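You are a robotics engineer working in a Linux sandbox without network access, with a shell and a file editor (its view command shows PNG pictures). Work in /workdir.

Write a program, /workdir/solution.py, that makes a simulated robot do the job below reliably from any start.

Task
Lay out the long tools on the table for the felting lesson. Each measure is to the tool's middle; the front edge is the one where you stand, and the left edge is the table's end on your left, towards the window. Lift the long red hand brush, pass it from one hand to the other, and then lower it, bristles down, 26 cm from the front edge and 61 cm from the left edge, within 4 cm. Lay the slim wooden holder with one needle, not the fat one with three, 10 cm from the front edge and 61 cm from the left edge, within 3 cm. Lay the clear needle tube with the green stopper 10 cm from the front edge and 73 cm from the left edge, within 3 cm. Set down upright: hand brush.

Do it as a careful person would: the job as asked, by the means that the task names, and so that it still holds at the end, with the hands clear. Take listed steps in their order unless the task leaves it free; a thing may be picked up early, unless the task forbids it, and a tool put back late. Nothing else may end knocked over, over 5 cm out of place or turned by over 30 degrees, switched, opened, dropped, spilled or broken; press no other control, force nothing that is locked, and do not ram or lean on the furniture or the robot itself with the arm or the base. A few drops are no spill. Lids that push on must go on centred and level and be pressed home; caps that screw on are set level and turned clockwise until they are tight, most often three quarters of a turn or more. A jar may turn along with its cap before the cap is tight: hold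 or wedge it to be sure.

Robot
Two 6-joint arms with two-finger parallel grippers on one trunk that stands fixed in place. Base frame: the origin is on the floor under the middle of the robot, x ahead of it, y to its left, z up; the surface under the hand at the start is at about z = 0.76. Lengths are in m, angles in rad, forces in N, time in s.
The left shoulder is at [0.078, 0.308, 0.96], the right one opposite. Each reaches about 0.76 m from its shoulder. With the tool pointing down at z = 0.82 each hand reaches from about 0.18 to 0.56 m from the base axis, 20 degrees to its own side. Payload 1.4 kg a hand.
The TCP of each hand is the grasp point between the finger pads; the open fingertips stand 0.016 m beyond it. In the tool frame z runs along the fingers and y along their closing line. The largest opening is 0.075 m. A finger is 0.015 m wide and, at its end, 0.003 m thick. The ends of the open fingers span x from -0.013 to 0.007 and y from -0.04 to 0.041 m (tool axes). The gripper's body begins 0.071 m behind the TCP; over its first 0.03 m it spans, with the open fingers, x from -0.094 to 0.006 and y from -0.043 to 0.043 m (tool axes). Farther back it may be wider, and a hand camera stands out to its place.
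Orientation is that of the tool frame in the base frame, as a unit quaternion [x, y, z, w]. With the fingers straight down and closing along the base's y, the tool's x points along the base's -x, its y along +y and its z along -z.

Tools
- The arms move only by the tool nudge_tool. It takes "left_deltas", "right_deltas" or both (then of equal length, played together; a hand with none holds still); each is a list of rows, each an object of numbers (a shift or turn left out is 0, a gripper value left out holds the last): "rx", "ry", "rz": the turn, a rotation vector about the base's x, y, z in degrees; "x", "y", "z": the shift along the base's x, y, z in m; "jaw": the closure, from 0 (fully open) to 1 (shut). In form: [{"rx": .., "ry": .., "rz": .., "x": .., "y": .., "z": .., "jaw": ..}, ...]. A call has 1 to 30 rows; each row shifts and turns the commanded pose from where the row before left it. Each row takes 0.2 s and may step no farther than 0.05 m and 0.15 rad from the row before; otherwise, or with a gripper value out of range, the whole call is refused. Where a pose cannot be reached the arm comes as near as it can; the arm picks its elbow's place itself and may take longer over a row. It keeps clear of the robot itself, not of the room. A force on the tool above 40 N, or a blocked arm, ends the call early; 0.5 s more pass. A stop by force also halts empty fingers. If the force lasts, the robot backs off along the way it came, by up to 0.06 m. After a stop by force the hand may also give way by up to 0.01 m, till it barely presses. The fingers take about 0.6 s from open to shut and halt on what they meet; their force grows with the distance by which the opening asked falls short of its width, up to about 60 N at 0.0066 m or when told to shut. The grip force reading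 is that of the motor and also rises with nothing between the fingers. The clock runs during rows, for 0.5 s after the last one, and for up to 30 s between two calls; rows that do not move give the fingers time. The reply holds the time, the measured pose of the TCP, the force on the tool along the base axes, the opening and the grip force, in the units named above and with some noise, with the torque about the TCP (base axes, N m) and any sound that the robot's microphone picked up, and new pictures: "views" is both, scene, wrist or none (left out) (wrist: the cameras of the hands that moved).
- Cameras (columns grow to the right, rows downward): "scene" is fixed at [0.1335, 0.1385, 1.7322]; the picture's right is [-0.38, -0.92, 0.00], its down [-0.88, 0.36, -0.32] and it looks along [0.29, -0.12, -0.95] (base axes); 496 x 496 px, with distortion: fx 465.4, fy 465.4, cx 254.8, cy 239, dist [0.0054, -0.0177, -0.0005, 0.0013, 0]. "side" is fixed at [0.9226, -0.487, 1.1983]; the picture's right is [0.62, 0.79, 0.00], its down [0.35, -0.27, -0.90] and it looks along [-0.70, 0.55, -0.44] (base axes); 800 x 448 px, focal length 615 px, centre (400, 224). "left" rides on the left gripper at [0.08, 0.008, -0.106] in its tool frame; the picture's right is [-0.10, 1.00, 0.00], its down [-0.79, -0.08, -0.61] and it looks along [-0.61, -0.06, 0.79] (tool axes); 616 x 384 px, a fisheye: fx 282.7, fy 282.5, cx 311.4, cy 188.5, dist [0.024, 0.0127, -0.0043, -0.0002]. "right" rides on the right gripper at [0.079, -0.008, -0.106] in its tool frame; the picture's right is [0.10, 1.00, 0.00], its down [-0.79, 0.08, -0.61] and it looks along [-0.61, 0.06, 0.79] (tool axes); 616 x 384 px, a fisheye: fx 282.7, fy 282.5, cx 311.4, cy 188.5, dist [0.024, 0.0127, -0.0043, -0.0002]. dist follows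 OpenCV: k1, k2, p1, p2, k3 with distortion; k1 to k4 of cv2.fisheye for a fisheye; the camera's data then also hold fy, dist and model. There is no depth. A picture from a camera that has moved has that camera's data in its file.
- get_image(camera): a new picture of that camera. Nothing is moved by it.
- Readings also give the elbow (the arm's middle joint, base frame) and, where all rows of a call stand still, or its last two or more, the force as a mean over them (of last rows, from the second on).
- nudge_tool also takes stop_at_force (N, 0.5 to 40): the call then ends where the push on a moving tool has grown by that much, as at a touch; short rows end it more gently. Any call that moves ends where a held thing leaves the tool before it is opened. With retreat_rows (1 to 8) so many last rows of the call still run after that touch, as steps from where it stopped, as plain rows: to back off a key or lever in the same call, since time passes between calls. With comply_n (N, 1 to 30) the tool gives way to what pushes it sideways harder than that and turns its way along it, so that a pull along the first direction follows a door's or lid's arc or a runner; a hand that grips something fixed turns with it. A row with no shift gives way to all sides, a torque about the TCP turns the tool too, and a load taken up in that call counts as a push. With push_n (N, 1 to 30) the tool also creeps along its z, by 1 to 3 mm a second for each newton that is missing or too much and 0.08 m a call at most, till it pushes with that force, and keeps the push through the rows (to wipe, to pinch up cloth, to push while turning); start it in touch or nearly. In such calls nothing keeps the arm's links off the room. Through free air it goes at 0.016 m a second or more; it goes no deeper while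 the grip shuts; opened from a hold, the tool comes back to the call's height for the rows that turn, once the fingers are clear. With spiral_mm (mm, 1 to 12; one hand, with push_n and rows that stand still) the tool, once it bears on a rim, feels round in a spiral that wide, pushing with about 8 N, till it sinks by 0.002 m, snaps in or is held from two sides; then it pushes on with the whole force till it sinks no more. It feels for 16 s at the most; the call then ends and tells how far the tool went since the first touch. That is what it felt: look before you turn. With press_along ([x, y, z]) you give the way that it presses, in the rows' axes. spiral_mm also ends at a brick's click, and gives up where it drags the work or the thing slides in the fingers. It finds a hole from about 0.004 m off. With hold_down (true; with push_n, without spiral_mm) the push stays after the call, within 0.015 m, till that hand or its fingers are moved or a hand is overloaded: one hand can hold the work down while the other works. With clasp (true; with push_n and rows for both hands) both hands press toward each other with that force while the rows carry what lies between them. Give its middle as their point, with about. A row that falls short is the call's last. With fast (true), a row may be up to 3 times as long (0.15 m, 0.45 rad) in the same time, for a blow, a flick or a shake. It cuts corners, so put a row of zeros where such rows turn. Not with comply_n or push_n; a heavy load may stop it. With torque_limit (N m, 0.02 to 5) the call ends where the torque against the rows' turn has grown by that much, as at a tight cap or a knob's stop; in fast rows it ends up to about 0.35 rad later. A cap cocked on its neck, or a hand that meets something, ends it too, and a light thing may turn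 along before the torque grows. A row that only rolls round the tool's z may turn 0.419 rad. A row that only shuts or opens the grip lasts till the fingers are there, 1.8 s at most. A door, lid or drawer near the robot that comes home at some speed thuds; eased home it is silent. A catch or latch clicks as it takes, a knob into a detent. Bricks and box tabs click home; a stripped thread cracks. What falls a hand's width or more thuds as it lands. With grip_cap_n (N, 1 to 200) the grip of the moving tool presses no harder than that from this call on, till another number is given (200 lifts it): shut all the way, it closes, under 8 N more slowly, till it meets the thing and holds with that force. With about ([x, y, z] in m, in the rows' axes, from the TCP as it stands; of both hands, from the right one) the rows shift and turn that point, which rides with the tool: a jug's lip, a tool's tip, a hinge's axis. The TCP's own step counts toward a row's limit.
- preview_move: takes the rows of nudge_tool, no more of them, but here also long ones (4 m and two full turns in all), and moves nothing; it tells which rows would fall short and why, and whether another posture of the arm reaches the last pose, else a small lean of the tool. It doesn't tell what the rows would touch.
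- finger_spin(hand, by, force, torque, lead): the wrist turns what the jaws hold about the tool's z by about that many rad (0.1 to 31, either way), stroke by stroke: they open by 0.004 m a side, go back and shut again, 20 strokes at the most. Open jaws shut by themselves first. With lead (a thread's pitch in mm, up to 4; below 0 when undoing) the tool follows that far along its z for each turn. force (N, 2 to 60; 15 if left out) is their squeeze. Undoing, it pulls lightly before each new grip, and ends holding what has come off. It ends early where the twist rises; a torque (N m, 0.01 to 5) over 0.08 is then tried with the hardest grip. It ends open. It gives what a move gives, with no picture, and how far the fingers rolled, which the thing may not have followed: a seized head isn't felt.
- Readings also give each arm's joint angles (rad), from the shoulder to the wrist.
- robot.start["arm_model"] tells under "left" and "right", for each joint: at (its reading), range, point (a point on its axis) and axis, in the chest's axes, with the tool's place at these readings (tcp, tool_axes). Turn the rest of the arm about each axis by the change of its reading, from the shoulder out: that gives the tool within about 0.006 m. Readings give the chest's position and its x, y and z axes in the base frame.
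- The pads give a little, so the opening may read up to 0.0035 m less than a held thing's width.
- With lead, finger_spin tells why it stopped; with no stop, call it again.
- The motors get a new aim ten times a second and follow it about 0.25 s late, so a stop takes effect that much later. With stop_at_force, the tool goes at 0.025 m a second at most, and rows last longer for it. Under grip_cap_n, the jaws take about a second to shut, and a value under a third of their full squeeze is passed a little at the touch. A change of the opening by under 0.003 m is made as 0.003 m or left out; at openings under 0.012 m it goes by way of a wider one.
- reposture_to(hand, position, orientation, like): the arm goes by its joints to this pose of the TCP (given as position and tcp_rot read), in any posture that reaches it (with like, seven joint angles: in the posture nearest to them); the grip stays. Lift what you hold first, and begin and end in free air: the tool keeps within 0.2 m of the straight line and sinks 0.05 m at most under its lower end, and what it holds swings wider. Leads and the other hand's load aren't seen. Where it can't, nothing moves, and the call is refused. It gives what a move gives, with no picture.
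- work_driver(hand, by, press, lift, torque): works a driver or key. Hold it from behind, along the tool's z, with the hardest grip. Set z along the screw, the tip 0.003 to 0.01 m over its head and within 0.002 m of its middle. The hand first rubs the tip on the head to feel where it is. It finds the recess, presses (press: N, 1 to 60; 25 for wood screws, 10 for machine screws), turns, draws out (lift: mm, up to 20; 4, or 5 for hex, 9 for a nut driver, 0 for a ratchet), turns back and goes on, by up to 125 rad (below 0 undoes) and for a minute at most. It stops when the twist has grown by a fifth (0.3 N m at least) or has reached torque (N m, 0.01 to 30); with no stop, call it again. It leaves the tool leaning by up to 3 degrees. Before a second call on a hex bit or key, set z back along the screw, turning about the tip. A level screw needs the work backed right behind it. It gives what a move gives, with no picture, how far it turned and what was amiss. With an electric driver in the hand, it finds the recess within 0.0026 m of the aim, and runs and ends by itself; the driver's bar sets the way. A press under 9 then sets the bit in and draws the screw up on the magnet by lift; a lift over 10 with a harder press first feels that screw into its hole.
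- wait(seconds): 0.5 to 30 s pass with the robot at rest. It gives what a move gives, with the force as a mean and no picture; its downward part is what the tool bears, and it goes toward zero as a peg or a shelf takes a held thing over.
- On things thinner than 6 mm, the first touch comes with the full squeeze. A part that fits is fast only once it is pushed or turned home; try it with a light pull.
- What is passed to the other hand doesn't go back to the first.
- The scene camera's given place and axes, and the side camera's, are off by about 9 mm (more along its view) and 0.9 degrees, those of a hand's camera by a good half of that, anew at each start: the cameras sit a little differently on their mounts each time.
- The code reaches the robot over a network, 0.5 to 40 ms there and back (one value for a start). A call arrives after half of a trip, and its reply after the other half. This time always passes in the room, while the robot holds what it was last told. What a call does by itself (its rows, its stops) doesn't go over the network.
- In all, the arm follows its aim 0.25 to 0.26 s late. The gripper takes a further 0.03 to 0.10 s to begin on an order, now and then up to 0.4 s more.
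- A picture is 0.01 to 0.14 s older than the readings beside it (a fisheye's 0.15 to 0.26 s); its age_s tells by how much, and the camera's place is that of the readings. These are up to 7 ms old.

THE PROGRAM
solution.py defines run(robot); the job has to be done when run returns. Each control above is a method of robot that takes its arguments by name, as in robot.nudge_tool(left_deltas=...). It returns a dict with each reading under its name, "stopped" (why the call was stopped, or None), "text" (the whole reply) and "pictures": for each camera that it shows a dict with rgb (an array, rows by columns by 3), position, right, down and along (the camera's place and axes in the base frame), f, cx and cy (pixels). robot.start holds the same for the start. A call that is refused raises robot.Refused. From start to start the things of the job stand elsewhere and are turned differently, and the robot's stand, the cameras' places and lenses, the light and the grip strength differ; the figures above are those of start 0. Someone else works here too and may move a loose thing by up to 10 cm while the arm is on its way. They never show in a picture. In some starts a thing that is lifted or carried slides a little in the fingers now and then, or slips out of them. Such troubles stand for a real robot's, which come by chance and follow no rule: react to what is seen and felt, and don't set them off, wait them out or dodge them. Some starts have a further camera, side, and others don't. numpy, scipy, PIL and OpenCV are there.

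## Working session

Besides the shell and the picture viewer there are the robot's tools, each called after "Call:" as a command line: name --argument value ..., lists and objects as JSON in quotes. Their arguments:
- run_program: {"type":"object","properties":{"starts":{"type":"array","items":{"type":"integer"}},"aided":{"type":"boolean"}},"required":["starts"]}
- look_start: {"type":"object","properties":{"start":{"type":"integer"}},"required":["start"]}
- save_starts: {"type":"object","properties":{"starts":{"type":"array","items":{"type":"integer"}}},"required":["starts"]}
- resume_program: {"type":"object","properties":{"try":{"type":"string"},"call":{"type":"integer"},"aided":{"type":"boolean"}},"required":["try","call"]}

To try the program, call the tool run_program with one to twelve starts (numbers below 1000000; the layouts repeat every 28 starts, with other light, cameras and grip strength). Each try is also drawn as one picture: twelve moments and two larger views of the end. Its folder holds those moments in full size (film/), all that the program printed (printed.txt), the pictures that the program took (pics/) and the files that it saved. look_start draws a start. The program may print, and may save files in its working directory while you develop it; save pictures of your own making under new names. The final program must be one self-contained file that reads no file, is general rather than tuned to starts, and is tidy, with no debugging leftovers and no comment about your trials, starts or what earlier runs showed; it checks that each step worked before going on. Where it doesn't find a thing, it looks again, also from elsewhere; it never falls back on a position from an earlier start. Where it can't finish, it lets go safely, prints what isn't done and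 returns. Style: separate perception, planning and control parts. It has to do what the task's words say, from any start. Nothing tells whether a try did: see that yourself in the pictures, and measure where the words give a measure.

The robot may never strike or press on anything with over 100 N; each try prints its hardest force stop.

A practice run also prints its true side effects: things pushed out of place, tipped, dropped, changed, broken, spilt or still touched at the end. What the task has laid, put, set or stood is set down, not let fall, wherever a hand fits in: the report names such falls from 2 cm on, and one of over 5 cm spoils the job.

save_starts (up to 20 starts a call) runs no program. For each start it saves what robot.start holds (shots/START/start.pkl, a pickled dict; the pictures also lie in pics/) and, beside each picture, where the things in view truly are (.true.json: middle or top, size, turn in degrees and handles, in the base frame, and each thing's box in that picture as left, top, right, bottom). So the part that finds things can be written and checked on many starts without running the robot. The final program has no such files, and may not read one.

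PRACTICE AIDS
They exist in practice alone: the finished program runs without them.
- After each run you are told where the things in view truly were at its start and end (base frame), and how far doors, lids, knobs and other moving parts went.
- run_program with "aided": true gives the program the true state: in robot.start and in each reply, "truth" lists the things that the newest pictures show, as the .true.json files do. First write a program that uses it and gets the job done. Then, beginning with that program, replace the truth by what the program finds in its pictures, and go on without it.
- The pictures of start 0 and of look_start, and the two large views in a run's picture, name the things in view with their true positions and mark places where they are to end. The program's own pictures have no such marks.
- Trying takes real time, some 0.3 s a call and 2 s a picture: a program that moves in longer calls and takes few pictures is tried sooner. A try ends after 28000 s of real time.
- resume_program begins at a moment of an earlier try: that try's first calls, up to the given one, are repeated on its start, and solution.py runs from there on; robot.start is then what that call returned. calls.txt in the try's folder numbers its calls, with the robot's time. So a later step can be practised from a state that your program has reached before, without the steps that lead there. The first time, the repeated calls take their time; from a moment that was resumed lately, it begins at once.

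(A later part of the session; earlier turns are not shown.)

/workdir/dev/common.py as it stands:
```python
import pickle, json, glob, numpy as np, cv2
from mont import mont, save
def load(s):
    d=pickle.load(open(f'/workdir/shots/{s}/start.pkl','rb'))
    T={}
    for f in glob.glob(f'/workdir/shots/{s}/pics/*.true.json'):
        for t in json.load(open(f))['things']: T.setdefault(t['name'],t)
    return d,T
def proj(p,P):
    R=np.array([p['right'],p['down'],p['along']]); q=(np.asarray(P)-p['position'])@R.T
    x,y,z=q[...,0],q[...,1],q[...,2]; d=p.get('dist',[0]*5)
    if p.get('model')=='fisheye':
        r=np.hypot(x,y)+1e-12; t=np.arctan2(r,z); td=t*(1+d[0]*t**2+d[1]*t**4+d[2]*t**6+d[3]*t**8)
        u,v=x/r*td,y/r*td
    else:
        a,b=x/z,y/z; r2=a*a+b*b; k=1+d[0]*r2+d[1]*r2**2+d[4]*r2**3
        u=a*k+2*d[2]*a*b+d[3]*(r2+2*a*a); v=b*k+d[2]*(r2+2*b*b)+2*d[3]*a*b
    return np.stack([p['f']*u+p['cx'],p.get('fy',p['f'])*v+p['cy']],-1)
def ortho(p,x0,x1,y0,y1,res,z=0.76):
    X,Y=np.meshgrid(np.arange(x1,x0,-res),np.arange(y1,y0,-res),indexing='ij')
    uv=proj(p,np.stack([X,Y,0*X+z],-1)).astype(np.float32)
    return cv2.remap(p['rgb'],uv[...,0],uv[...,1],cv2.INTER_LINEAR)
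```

```bash
cd /workdir && ls -la . dev dev/src && cat dev/lib.py && cat dev/src/a_head.py dev/src/b_view.py
```

```text
.:
total 36
drwxr-xr-x  7 agent agent 4096 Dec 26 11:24 .
drwxr-xr-x 22 root  root  4096 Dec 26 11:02 ..
drwxr-xr-x  4 agent agent 4096 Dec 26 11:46 dev
drwxr-xr-x  2 agent agent 4096 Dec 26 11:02 pics
drwxr-xr-x 10 agent agent 4096 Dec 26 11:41 runs
drwxr-xr-x 42 agent agent 4096 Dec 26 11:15 shots
-rw-r--r--  1 agent agent 2441 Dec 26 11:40 solution.py
drwxr-xr-x  3 agent agent 4096 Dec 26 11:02 start0

dev:
total 202380
drwxr-xr-x 4 agent agent      4096 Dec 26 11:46 .
drwxr-xr-x 7 agent agent      4096 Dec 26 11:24 ..
drwxr-xr-x 2 agent agent      4096 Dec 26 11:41 __pycache__
-rw-r--r-- 1 agent agent   1507968 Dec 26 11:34 carve.npy
-rw-r--r-- 1 agent agent      1096 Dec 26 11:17 common.py
-rw-r--r-- 1 agent agent       668 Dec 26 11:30 err11.pkl
-rw-r--r-- 1 agent agent       668 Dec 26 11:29 err15.pkl
-rw-r--r-- 1 agent agent       668 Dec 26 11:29 err22.pkl
-rw-r--r-- 1 agent agent       668 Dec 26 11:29 err24.pkl
-rw-r--r-- 1 agent agent       668 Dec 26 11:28 err3.pkl
-rw-r--r-- 1 agent agent       668 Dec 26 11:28 err6.pkl
-rw-r--r-- 1 agent agent       535 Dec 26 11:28 lib.py
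-rw-r--r-- 1 agent agent   1492256 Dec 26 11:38 m1.png
-rw-r--r-- 1 agent agent   4079301 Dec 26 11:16 m2.png
-rw-r--r-- 1 agent agent   4477818 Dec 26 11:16 m3.png
-rw-r--r-- 1 agent agent       687 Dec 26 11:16 mont.py
-rw-r--r-- 1 agent agent 139951529 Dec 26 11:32 reg.pkl
-rw-r--r-- 1 agent agent  55607384 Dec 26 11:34 reg2.pkl
drwxr-xr-x 2 agent agent      4096 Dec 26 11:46 src
-rw-r--r-- 1 agent agent       772 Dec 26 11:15 summ.py
-rw-r--r-- 1 agent agent       691 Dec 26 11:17 t1.py
-rw-r--r-- 1 agent agent       777 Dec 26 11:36 t10.py
-rw-r--r-- 1 agent agent      1174 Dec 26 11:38 t11.py
-rw-r--r-- 1 agent agent      1488 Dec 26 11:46 t12.py
-rw-r--r-- 1 agent agent       349 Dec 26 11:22 t2.py
-rw-r--r-- 1 agent agent       845 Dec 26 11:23 t3.py
-rw-r--r-- 1 agent agent       793 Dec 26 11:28 t4.py
-rw-r--r-- 1 agent agent       841 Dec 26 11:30 t5.py
-rw-r--r-- 1 agent agent      1103 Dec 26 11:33 t6.py
-rw-r--r-- 1 agent agent       556 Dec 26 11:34 t7.py
-rw-r--r-- 1 agent agent      1204 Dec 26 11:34 t8.py
-rw-r--r-- 1 agent agent      2647 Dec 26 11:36 t9.py

dev/src:
total 56
drwxr-xr-x 2 agent agent  4096 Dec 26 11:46 .
drwxr-xr-x 4 agent agent  4096 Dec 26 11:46 ..
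-rw-r--r-- 1 agent agent  2685 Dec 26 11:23 a_head.py
-rw-r--r-- 1 agent agent 10837 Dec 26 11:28 b_view.py
-rw-r--r-- 1 agent agent  7495 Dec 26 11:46 c_map.py
-rw-r--r-- 1 agent agent  1972 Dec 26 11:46 d_tips.py
-rw-r--r-- 1 agent agent 12434 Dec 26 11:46 e_tools.py
-rw-r--r-- 1 agent agent  2784 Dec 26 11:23 p_kin.py
import glob, time
from common import *
STRETCH_RESERVE=0
for f in sorted(glob.glob('/workdir/dev/src/*.py')): exec(compile(open(f).read(),f,'exec'))
np.set_printoptions(precision=3,suppress=True,linewidth=200)
def rd(r,h):
    P=pose(r[h+'_position']); P[:3,:3]=Rotation.from_quat(r[h+'_tcp_rot']).as_matrix(); return P
def mkview(r,c): return View(r['pictures'][c], rd(r,c) if c in HANDS else None)
def fmt(e): return f"{np.round(e[:3]*1000,1)} {np.round(np.degrees(e[3:]),1)}"
def top(im): return np.ascontiguousarray(im[::-1,::-1])
"""Lays out a hand brush, a slim needle holder and a needle tube on the craft table.

The joint readings and the cameras' given places are a few degrees off, so every picture is
first registered against a map of the table's wood grain. That gives the true pose of the
camera, and of the hand that carries it, in one frame in which the table's edges and the
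tools are measured too. Poses are 4 x 4 matrices in that frame; lengths are in m.
"""
import itertools
from dataclasses import dataclass

import cv2
import numpy as np
from scipy import ndimage
from scipy.optimize import least_squares
from scipy.spatial.transform import Rotation

HANDS = ("left", "right")
TABLE_Z = 0.76
UP = np.array([0.0, 0.0, 1.0])


class Failure(Exception):
    """A step that cannot be finished."""


# ======================================================================================
# Geometry
# ======================================================================================

def pose(position=(0.0, 0.0, 0.0), yaw=0.0, pitch=0.0, roll=0.0):
    """A pose from a position and turns, in degrees, about z, then y, then x."""
    result = np.eye(4)
    result[:3, :3] = Rotation.from_euler("ZYX", [yaw, pitch, roll], degrees=True).as_matrix()
    result[:3, 3] = position
    return result


def tool_pose(position, heading, lean=0.0, bank=0.0):
    """A hand that points down, faces along heading, and leans its fingers that way."""
    return pose(position, heading, 0.0, bank) @ pose(pitch=180.0 - lean)


def apply(frame, points):
    return np.asarray(points) @ frame[:3, :3].T + frame[:3, 3]


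def inverse(frame):
    return np.linalg.inv(frame)


def shifted(frame, shift):
    return pose(shift) @ frame


def disturbed(frame, change, pivot=None):
    """The frame shifted by change[:3] and turned about pivot by the rotation vector change[3:]."""
    pivot = frame[:3, 3] if pivot is None else pivot
    motion = np.eye(4)
    motion[:3, :3] = Rotation.from_rotvec(change[3:]).as_matrix()
    motion[:3, 3] = pivot + change[:3] - motion[:3, :3] @ pivot
    return motion @ frame


def difference(start, end):
    """The shift and rotation vector that take start to end."""
    turn = Rotation.from_matrix(end[:3, :3] @ start[:3, :3].T).as_rotvec()
    return np.concatenate([end[:3, 3] - start[:3, 3], turn])


def gap(start, end):
    """The distance and the angle, in degrees, between two poses."""
    change = difference(start, end)
    return np.linalg.norm(change[:3]), np.degrees(np.linalg.norm(change[3:]))


def heading_of(direction):
    return float(np.degrees(np.arctan2(direction[1], direction[0])))


def wrapped(degrees):
    return (degrees + 180.0) % 360.0 - 180.0

# ======================================================================================
# Perception: pictures and the map of the table
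# ======================================================================================

CELL = 0.0015
FIXED_CAMERA_DOUBT = np.array([0.008] * 3 + [np.radians(0.9)] * 3)
HAND_DOUBT = np.array([0.005] * 3 + [np.radians(3.0)] * 3)


def blur(image, sigma):
    return cv2.GaussianBlur(np.asarray(image, np.float32), (0, 0), sigma)


def masked_blur(image, mask, sigma):
    """The local mean of an image over the pixels of a mask."""
    mask = mask.astype(np.float32)
    mask = mask[..., None] * np.ones(image.shape[2], np.float32) if image.ndim == 3 else mask
    return blur(image * mask, sigma) / (blur(mask, sigma) + 1e-4)


def grown(mask, cells):
    disc = cv2.getStructuringElement(cv2.MORPH_ELLIPSE, (2 * cells + 1,) * 2)
    return cv2.dilate(mask.astype(np.uint8), disc) > 0


def shrunk(mask, cells):
    return ~grown(~mask, cells)


def sample(image, pixels):
    """The image's values at a 2-D array of pixels; 0 outside of it."""
    return cv2.remap(np.asarray(image, np.float32), pixels.astype(np.float32), None,
                     cv2.INTER_LINEAR)


class View:
    """A picture, with its lens and with the error of the pose that was read for it."""

    def __init__(self, picture, read_tool=None, mount_shift=np.zeros(3)):
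        self.rgb = np.asarray(picture["rgb"], np.float32)
        self.focal = np.array([picture["f"], picture.get("fy", picture["f"])], float)
        self.middle = np.array([picture["cx"], picture["cy"]], float)
        self.dist = np.array(picture.get("dist", np.zeros(5)), float)
        self.fisheye = picture.get("model") == "fisheye"
        self.read_camera = pose(picture["position"])
        axes = np.array([picture["right"], picture["down"], picture["along"]]).T
        self.read_camera[:3, :3] = Rotation.from_matrix(axes).as_matrix()
        self.read_tool = read_tool
        self.on_hand = read_tool is not None
        if self.on_hand:
            self.read_camera[:3, 3] += read_tool[:3, :3] @ mount_shift
        self.pivot = (read_tool if self.on_hand else self.read_camera)[:3, 3]
        self.doubt = HAND_DOUBT if self.on_hand else FIXED_CAMERA_DOUBT
        self.error = np.zeros(6)
        self.registered = False
        self.colours = Colours(self)

    def camera(self, error=None):
        return disturbed(self.read_camera, self.error if error is None else error, self.pivot)

    def tool(self):
        return disturbed(self.read_tool, self.error)

    def project(self, points):
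        x, y, z = np.moveaxis(apply(inverse(self.camera()), points), -1, 0)
        return self.pixels_of(x, y, z)

    def pixels_of(self, x, y, z):
        """The pixels of points given in the camera's axes."""
        if self.fisheye:
            radius = np.hypot(x, y) + 1e-12
            angle = np.minimum(np.arctan2(radius, z), 1.5)
            scale = angle * np.polyval([*self.dist[::-1], 1.0], angle * angle) / radius
            u, v = x * scale, y * scale
        else:
            k1, k2, p1, p2, k3 = self.dist
            a, b = (np.clip(c / np.maximum(z, 1e-6), -1.2, 1.2) for c in (x, y))
            square = a * a + b * b
            scale = np.polyval([k3, k2, k1, 1.0], square)
            u = a * scale + 2 * p1 * a * b + p2 * (square + 2 * a * a)
            v = b * scale + 2 * p2 * a * b + p1 * (square + 2 * b * b)
        return np.stack([u, v], -1) * self.focal + self.middle

    def rays(self, pixels):
        """The unit rays of pixels, in the camera's axes."""
        flat = ((np.reshape(pixels, (-1, 1, 2)) - self.middle) / self.focal).astype(np.float64)
        undistort = cv2.fisheye.undistortPoints if self.fisheye else cv2.undistortPoints
        rays = np.column_stack([undistort(flat, np.eye(3), self.dist)[:, 0], np.ones(len(flat))])
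        return rays / np.linalg.norm(rays, axis=1, keepdims=True)

    def rays_to(self, points):
        rays = apply(inverse(self.camera()), points)
        return rays / np.linalg.norm(rays, axis=-1, keepdims=True)

    def on_plane(self, rays, height=TABLE_Z, error=None):
        """Where rays meet a level plane."""
        camera = self.camera(error)
        rays = rays @ camera[:3, :3].T
        reach = (height - camera[2, 3]) / np.minimum(rays[:, 2], -1e-3)
        return camera[:3, 3] + rays * reach[:, None]


class Colours:
    """A picture's pixels sorted by colour, reckoned from the colour of the table's wood."""

    def __init__(self, view):
        logs = np.log(blur(view.rgb, 0.6) + 6.0)
        self.light = np.log(view.rgb.mean(2) + 6.0)
        redness, yellowness = logs[..., 0] - logs[..., 1], logs[..., 1] - logs[..., 2]
        rows, columns = np.mgrid[0:view.rgb.shape[0], 0:view.rgb.shape[1]]
        off_axis = np.hypot(columns - view.middle[0], rows - view.middle[1]) / view.focal[0]
        self.inside = off_axis < 1.08
        warm = (self.inside & (redness > 0.05) & (redness < 0.5) & (redness + yellowness > 0.17)
                & (self.light > np.log(60.0)))
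        warm = warm if warm.sum() > 500 else self.inside
        bright = warm & (self.light >= np.median(self.light[warm]))
        self.redness = redness - np.median(redness[bright])
        self.yellowness = yellowness - np.median(yellowness[bright])
        self.brightness = logs.mean(2) - np.median(logs.mean(2)[bright])
        self.red = self.inside & (self.redness > 0.38) & (self.yellowness < 0.5 * self.redness - 0.15)
        self.green = self.inside & (self.redness < -0.4) & (self.yellowness > -0.05) & (self.brightness > -1.6)
        self.dark = (self.brightness < -0.75) & (self.redness < 0.2) & (self.yellowness < 0.08)
        wood = ((np.abs(self.redness) < 0.14) & (np.abs(self.yellowness) < 0.15)
                & (self.redness + self.yellowness > -0.2) & (self.brightness > -0.95) & self.inside)
        self.wood = shrunk(blur(wood, 1.5) > 0.6, 2) & ~grown(self.red | self.dark, 3)


class Grid:
    """Square cells on a level plane: rows run along x, columns along y."""

    def __init__(self, low, high, cell=CELL):
        self.low, self.cell = np.array(low, float), cell
        self.shape = tuple(np.round((np.array(high) - low) / cell).astype(int))

    def points(self, height=TABLE_Z):
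        cells = np.moveaxis(np.indices(self.shape), 0, -1)
        return self.place(cells, height)

    def place(self, cells, height=TABLE_Z):
        flat = self.low + np.asarray(cells) * self.cell
        return np.concatenate([flat, np.full(flat.shape[:-1] + (1,), height)], -1)


class Plan:
    """A picture redrawn as seen from straight above, on a grid at some height."""

    def __init__(self, view, grid, height=TABLE_Z):
        self.pixels = view.project(grid.points(height)).astype(np.float32)
        along_x, along_y = np.gradient(self.pixels, axis=(0, 1))
        area = np.abs(along_x[..., 0] * along_y[..., 1] - along_x[..., 1] * along_y[..., 0])
        self.finest = np.sqrt(np.maximum((along_x ** 2).sum(-1), (along_y ** 2).sum(-1))) + 1e-6
        self.sharpness = area / self.finest / grid.cell / 1000.0  # pixels per mm, at the worst
        self.seen = sample(view.colours.inside, self.pixels) > 0.99

    def draw(self, image):
        """The image on the grid, smoothed where a cell covers several pixels."""
        share = np.clip((self.finest - 1.2) / 2.0, 0.0, 1.0)
        share = share[..., None] if image.ndim == 3 else share
        return (1 - share) * sample(image, self.pixels) + share * sample(blur(image, 1.4), self.pixels)


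class Grain:
    """The wood grain of the table with even contrast, and how well each cell of it is known."""

    def __init__(self, pattern, weight):
        self.pattern, self.weight = pattern.astype(np.float32), weight.astype(np.float32)

    @classmethod
    def of(cls, view, grid, on_table):
        plan = Plan(view, grid)
        known = (sample(view.colours.wood, plan.pixels) > 0.99) & (plan.sharpness > 0.22) & on_table
        light = plan.draw(view.colours.light)
        band = masked_blur(light, known, 0.9) - masked_blur(light, known, 5.0)
        band = np.clip(band / (np.sqrt(masked_blur(band * band, known, 10.0)) + 0.004), -2.5, 2.5)
        return cls(band * known, known * np.minimum(plan.sharpness, 0.9) ** 2)

    def match(self, other, reach, half=20, limit=140):
        """Patches of this grain found in another: their cells, shifts and weighting matrices."""
        mine, theirs = (self.weight > 0).astype(np.float32), (other.weight > 0).astype(np.float32)
        share = cv2.blur(mine * theirs, (2 * half + 1,) * 2)
        share[:half], share[-half:], share[:, :half], share[:, -half:] = 0, 0, 0, 0
        stride = max(12, int(np.sqrt((share > 0.6).sum() / limit)))
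        pattern, known = np.pad(other.pattern, reach), np.pad(theirs, reach)
        cells, shifts, weights = [], [], []
        for row, column in np.argwhere(share[::stride, ::stride] > 0.6) * stride:
            patch = np.s_[row - half:row + half + 1, column - half:column + half + 1]
            window = np.s_[row - half:row + half + 2 * reach + 1,
                           column - half:column + half + 2 * reach + 1]
            peak = correlation_peak(self.pattern[patch], mine[patch], pattern[window], known[window])
            if peak is not None:
                cells.append((row, column))
                shifts.append(peak[0] - reach)
                weights.append(peak[1])
        return np.reshape(cells, (-1, 2)), np.reshape(shifts, (-1, 2)), np.reshape(weights, (-1, 2, 2))


def correlation_peak(patch, patch_known, window, window_known):
    """Where a patch fits best in a window, and a matrix that weighs misses of that place."""
    def slide(big, small):
        return cv2.matchTemplate(big, small, cv2.TM_CCORR)

    energy = slide(window * window, patch_known) * slide(window_known, patch * patch)
    score = slide(window, patch) / np.sqrt(np.maximum(energy, (0.35 * patch.size) ** 2))
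    row, column = np.unravel_index(np.argmax(score), score.shape)
    top = score[row, column]
    if top < 0.4 or not (0 < row < score.shape[0] - 1 and 0 < column < score.shape[1] - 1):
        return None
    near = score[row - 1:row + 2, column - 1:column + 2].astype(float)
    slope = np.array([near[2, 1] - near[0, 1], near[1, 2] - near[1, 0]]) / 2
    twist = (near[0, 2] + near[2, 0] - near[0, 0] - near[2, 2]) / 4
    bend = np.array([[2 * top - near[0, 1] - near[2, 1], twist],
                     [twist, 2 * top - near[1, 0] - near[1, 2]]])
    sizes, ways = np.linalg.eigh(bend)
    if sizes[0] <= 1e-4:
        return None
    spread = np.hypot(0.25, 0.15 * np.sqrt(max(1.0 - top, 0.05) / sizes)) * CELL
    offset = np.clip(np.linalg.solve(bend, slope), -1.0, 1.0)
    return np.array([row, column]) + offset, ways.T / spread[:, None]
```

```bash
cd /workdir && cat dev/src/c_map.py dev/src/d_tips.py
```

```text
EDGE_EVIDENCE = 1.0


class TableMap:
    """The table's grain and edges, pieced together from pictures; it registers further ones."""

    def __init__(self):
        self.grid = Grid((0.12, -0.70), (0.90, 0.90))
        self.on_table = np.ones(self.grid.shape, bool)
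        self.total = np.zeros(self.grid.shape, np.float32)
        self.weight = np.zeros(self.grid.shape, np.float32)
        self.random = np.random.default_rng(0)

    def grain_of(self, view):
        return Grain.of(view, self.grid, self.on_table)

    def add(self, view, share=1.0):
        grain = self.grain_of(view)
        self.total += share * grain.pattern * grain.weight
        self.weight += share * grain.weight

    def build(self, views):
        """Registers the views with the first and with each other; returns those that fit."""
        placed, waiting = views[:1], list(views[1:])
        self.redraw(placed)
        for view in waiting * 2:
            if not view.registered and self.register(view, looseness=(5.0, 1.3)):
                self.add(view)
                placed.append(view)
        for _ in range(2 if len(placed) > 1 else 0):
            self.adjust(placed)
        self.redraw(placed)
        return placed

    def redraw(self, views):
        self.total[:], self.weight[:] = 0.0, 0.0
        for view in views:
            view.registered = True
            self.add(view)

    def register(self, view, looseness=(1.5, 1.0)):
        """Finds the error of a view's pose; tells whether enough of the grain agrees with it."""
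        doubt = view.doubt * np.repeat(looseness, 3)
        known = Grain(self.total / np.maximum(self.weight, 1e-6), self.weight)
        guess = view.error
        for reach, tolerance in ((50, 0.005), (8, 0.003), (4, 0.002)):
            cells, shifts, weights = self.grain_of(view).match(known, reach)
            if len(cells) < 8:
                break
            rays = view.rays_to(self.grid.place(cells))
            targets = self.grid.place(cells + shifts)

            def misses(error):
                return (view.on_plane(rays, error=error) - targets)[:, :2]

            start, agree = self.consensus(misses, view.error, doubt, tolerance)
            if agree.sum() < 8:
                break
            view.error = least_squares(
                lambda error: np.concatenate([weighted(weights, misses(error))[agree].ravel(),
                                              error / doubt]),
                start, loss="soft_l1", x_scale=doubt).x
            view.support = (agree.sum(), len(agree))
        else:
            view.registered = agree.mean() > 0.45 and np.abs(view.error / doubt).max() < 4.0
        if not view.registered:
            view.error = guess
        return view.registered

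    def consensus(self, misses, error, doubt, tolerance):
        """The pose error on which most matches agree, and which matches these are."""
        now = misses(error)
        rates = np.stack([(misses(error + step) - now) / 0.01 for step in 0.01 * np.diag(doubt)], -1)
        picks = self.random.integers(len(now), size=(1500, 3))
        picked = rates[picks].reshape(-1, 6, 6) / 0.002
        wanted = -now[picks].reshape(-1, 6, 1) / 0.002
        across = picked.transpose(0, 2, 1)
        steps = np.linalg.solve(across @ picked + np.eye(6), across @ wanted)[..., 0]
        left = np.linalg.norm(now + np.einsum("nij,kj->kni", rates, steps), axis=2)
        best = np.argmax(np.maximum(1.0 - (left / (1.5 * tolerance)) ** 2, 0.0).sum(1))
        return error + steps[best] * doubt, left[best] < 1.5 * tolerance

    def adjust(self, views):
        """Spreads the errors over all views, so that their readings together fix the frame."""
        grains = [self.grain_of(view) for view in views]
        ties = []
        for i, j in itertools.combinations(range(len(views)), 2):
            cells, shifts, weights = grains[i].match(grains[j], 4, limit=70)
            if len(cells) >= 6:
                ties.append((i, views[i].rays_to(self.grid.place(cells)),
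                             j, views[j].rays_to(self.grid.place(cells + shifts)), weights))
        doubts = np.array([view.doubt for view in views])

        def residuals(scaled):
            errors = scaled.reshape(-1, 6) * doubts
            parts = [scaled]
            for i, rays_i, j, rays_j, weights in ties:
                miss = weighted(weights, views[i].on_plane(rays_i, error=errors[i])[:, :2]
                                - views[j].on_plane(rays_j, error=errors[j])[:, :2])
                parts.append((0.5 * miss / (1.0 + (miss ** 2).sum(1, keepdims=True) / 4) ** 0.35).ravel())
            return np.concatenate(parts)

        start = np.array([view.error for view in views]) / doubts
        best = least_squares(residuals, start.ravel(), max_nfev=25).x.reshape(-1, 6)
        for view, error in zip(views, best * doubts):
            view.error = error

    def find_corner(self, views):
        """The pose of the table's front left corner (x into the table, y off its left end)."""
        points = self.grid.points()
        slopes = np.zeros((2,) + self.grid.shape, np.float32)
        for view in views:
            plan = Plan(view, self.grid)
            usable = shrunk(plan.seen & (plan.sharpness > 0.2), 4)
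            light = blur(plan.draw(view.colours.light), 1.2)
            slopes += np.clip(np.gradient(light), -0.05, 0.05) * usable
        agreement = self.agreement(views)
        for axis, inward in ((0, 14), (1, -14)):
            inner, outer = np.roll(agreement, -inward, axis), np.roll(agreement, inward, axis)
            slopes[axis] *= np.clip(inner - outer, 0.0, 0.5)
        front, skew = self.strongest_line(slopes[0], points[..., 0], points[..., 1],
                                          np.arange(-0.1, 0.1, 0.002))
        depth = points[..., 0] - front - skew * points[..., 1]
        strip = (depth > 0.01) & (depth < 0.28) & (points[..., 1] > 0.3)
        left, _ = self.strongest_line(-slopes[1] * strip, points[..., 1], depth - 0.14,
                                      -skew + np.arange(-0.02, 0.021, 0.005))
        left += 0.14 * skew
        corner = pose((front + skew * left, left, TABLE_Z), -np.degrees(np.arctan(skew)))
        inside = apply(inverse(corner), points)
        self.on_table = (inside[..., 0] > 0.002) & (inside[..., 1] < -0.002)
        return corner

    def agreement(self, views):
        """How alike the views' grain is, cell by cell: high on the table, nil off it."""
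        patterns = np.array([self.grain_of(view).pattern for view in views])
        count = (patterns != 0).sum(0)
        products = patterns.sum(0) ** 2 - (patterns ** 2).sum(0)
        return blur(products, 7.0) / (blur(count * (count - 1), 7.0) + 0.5)

    @staticmethod
    def strongest_line(slope, across, along, skews):
        """The line across = offset + skew * along on which the brightness steps up the most."""
        cells = np.nonzero(slope)
        best = (0.0, 0.0, 0.0)
        for skew in skews:
            bins = np.maximum((across[cells] - skew * along[cells]) / CELL + 0.5, 0.0).astype(int)
            sums = ndimage.gaussian_filter1d(np.bincount(bins, slope[cells], minlength=1), 0.8)
            best = max(best, (sums.max(), sums.argmax() * CELL, skew))
        if best[0] < EDGE_EVIDENCE:
            raise Failure("the table's edges are not in view")
        return best[1:]


def weighted(weights, misses):
    return np.einsum("nij,nj->ni", weights, misses)

# ======================================================================================
# Perception: fingertips and tools
# ======================================================================================

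OPEN_FINGERTIPS = np.array([[0.0068, -0.039, 0.015], [0.0068, 0.039, 0.015]])


def find_fingertips(views):
    """The pixels of the open fingertips: the top ends of what stays dark in all pictures."""
    brightness = np.percentile([view.colours.brightness for view in views], 70, axis=0)
    tips = []
    for column, row in views[0].pixels_of(*apply(tool_to_camera(views[0]), OPEN_FINGERTIPS).T):
        top, left = int(row) - 45, int(column) - 45
        window = brightness[top:top + 100, left:left + 90]
        finger, table = np.percentile(window[70:], 15), np.median(window[:20])
        level = np.log((np.exp(finger) + np.exp(table)) / 2)
        fine = cv2.resize(window, None, fx=4, fy=4, interpolation=cv2.INTER_LINEAR)
        labels, _ = ndimage.label(grown(shrunk(fine < level, 6), 6))
        counts = np.bincount(labels[-1], minlength=2)[1:]
        cells = np.argwhere(labels == 1 + np.argmax(counts))
        if table - finger < 0.4 or counts.max() == 0 or cells[:, 0].min() == 0:
            return None
        end = cells[cells[:, 0] <= cells[:, 0].min() + 6]
        tips.append([left + (end[:, 1].mean() - 1.5) / 4, top + (end[:, 0].min() - 2.0) / 4])
    return np.array(tips)


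def tool_to_camera(view):
    return inverse(view.read_camera) @ view.read_tool


def measure_mount(views):
    """How far a hand's camera sits from its given place (tool axes), or None if unclear."""
    tips = find_fingertips(views)
    if tips is None:
        return None
    frame = tool_to_camera(views[0])
    fit = least_squares(
        lambda shift: (views[0].pixels_of(*apply(frame, OPEN_FINGERTIPS - shift).T) - tips).ravel(),
        np.zeros(3))
    return fit.x if np.abs(fit.fun).max() < 4.0 and np.abs(fit.x).max() < 0.022 else None
```

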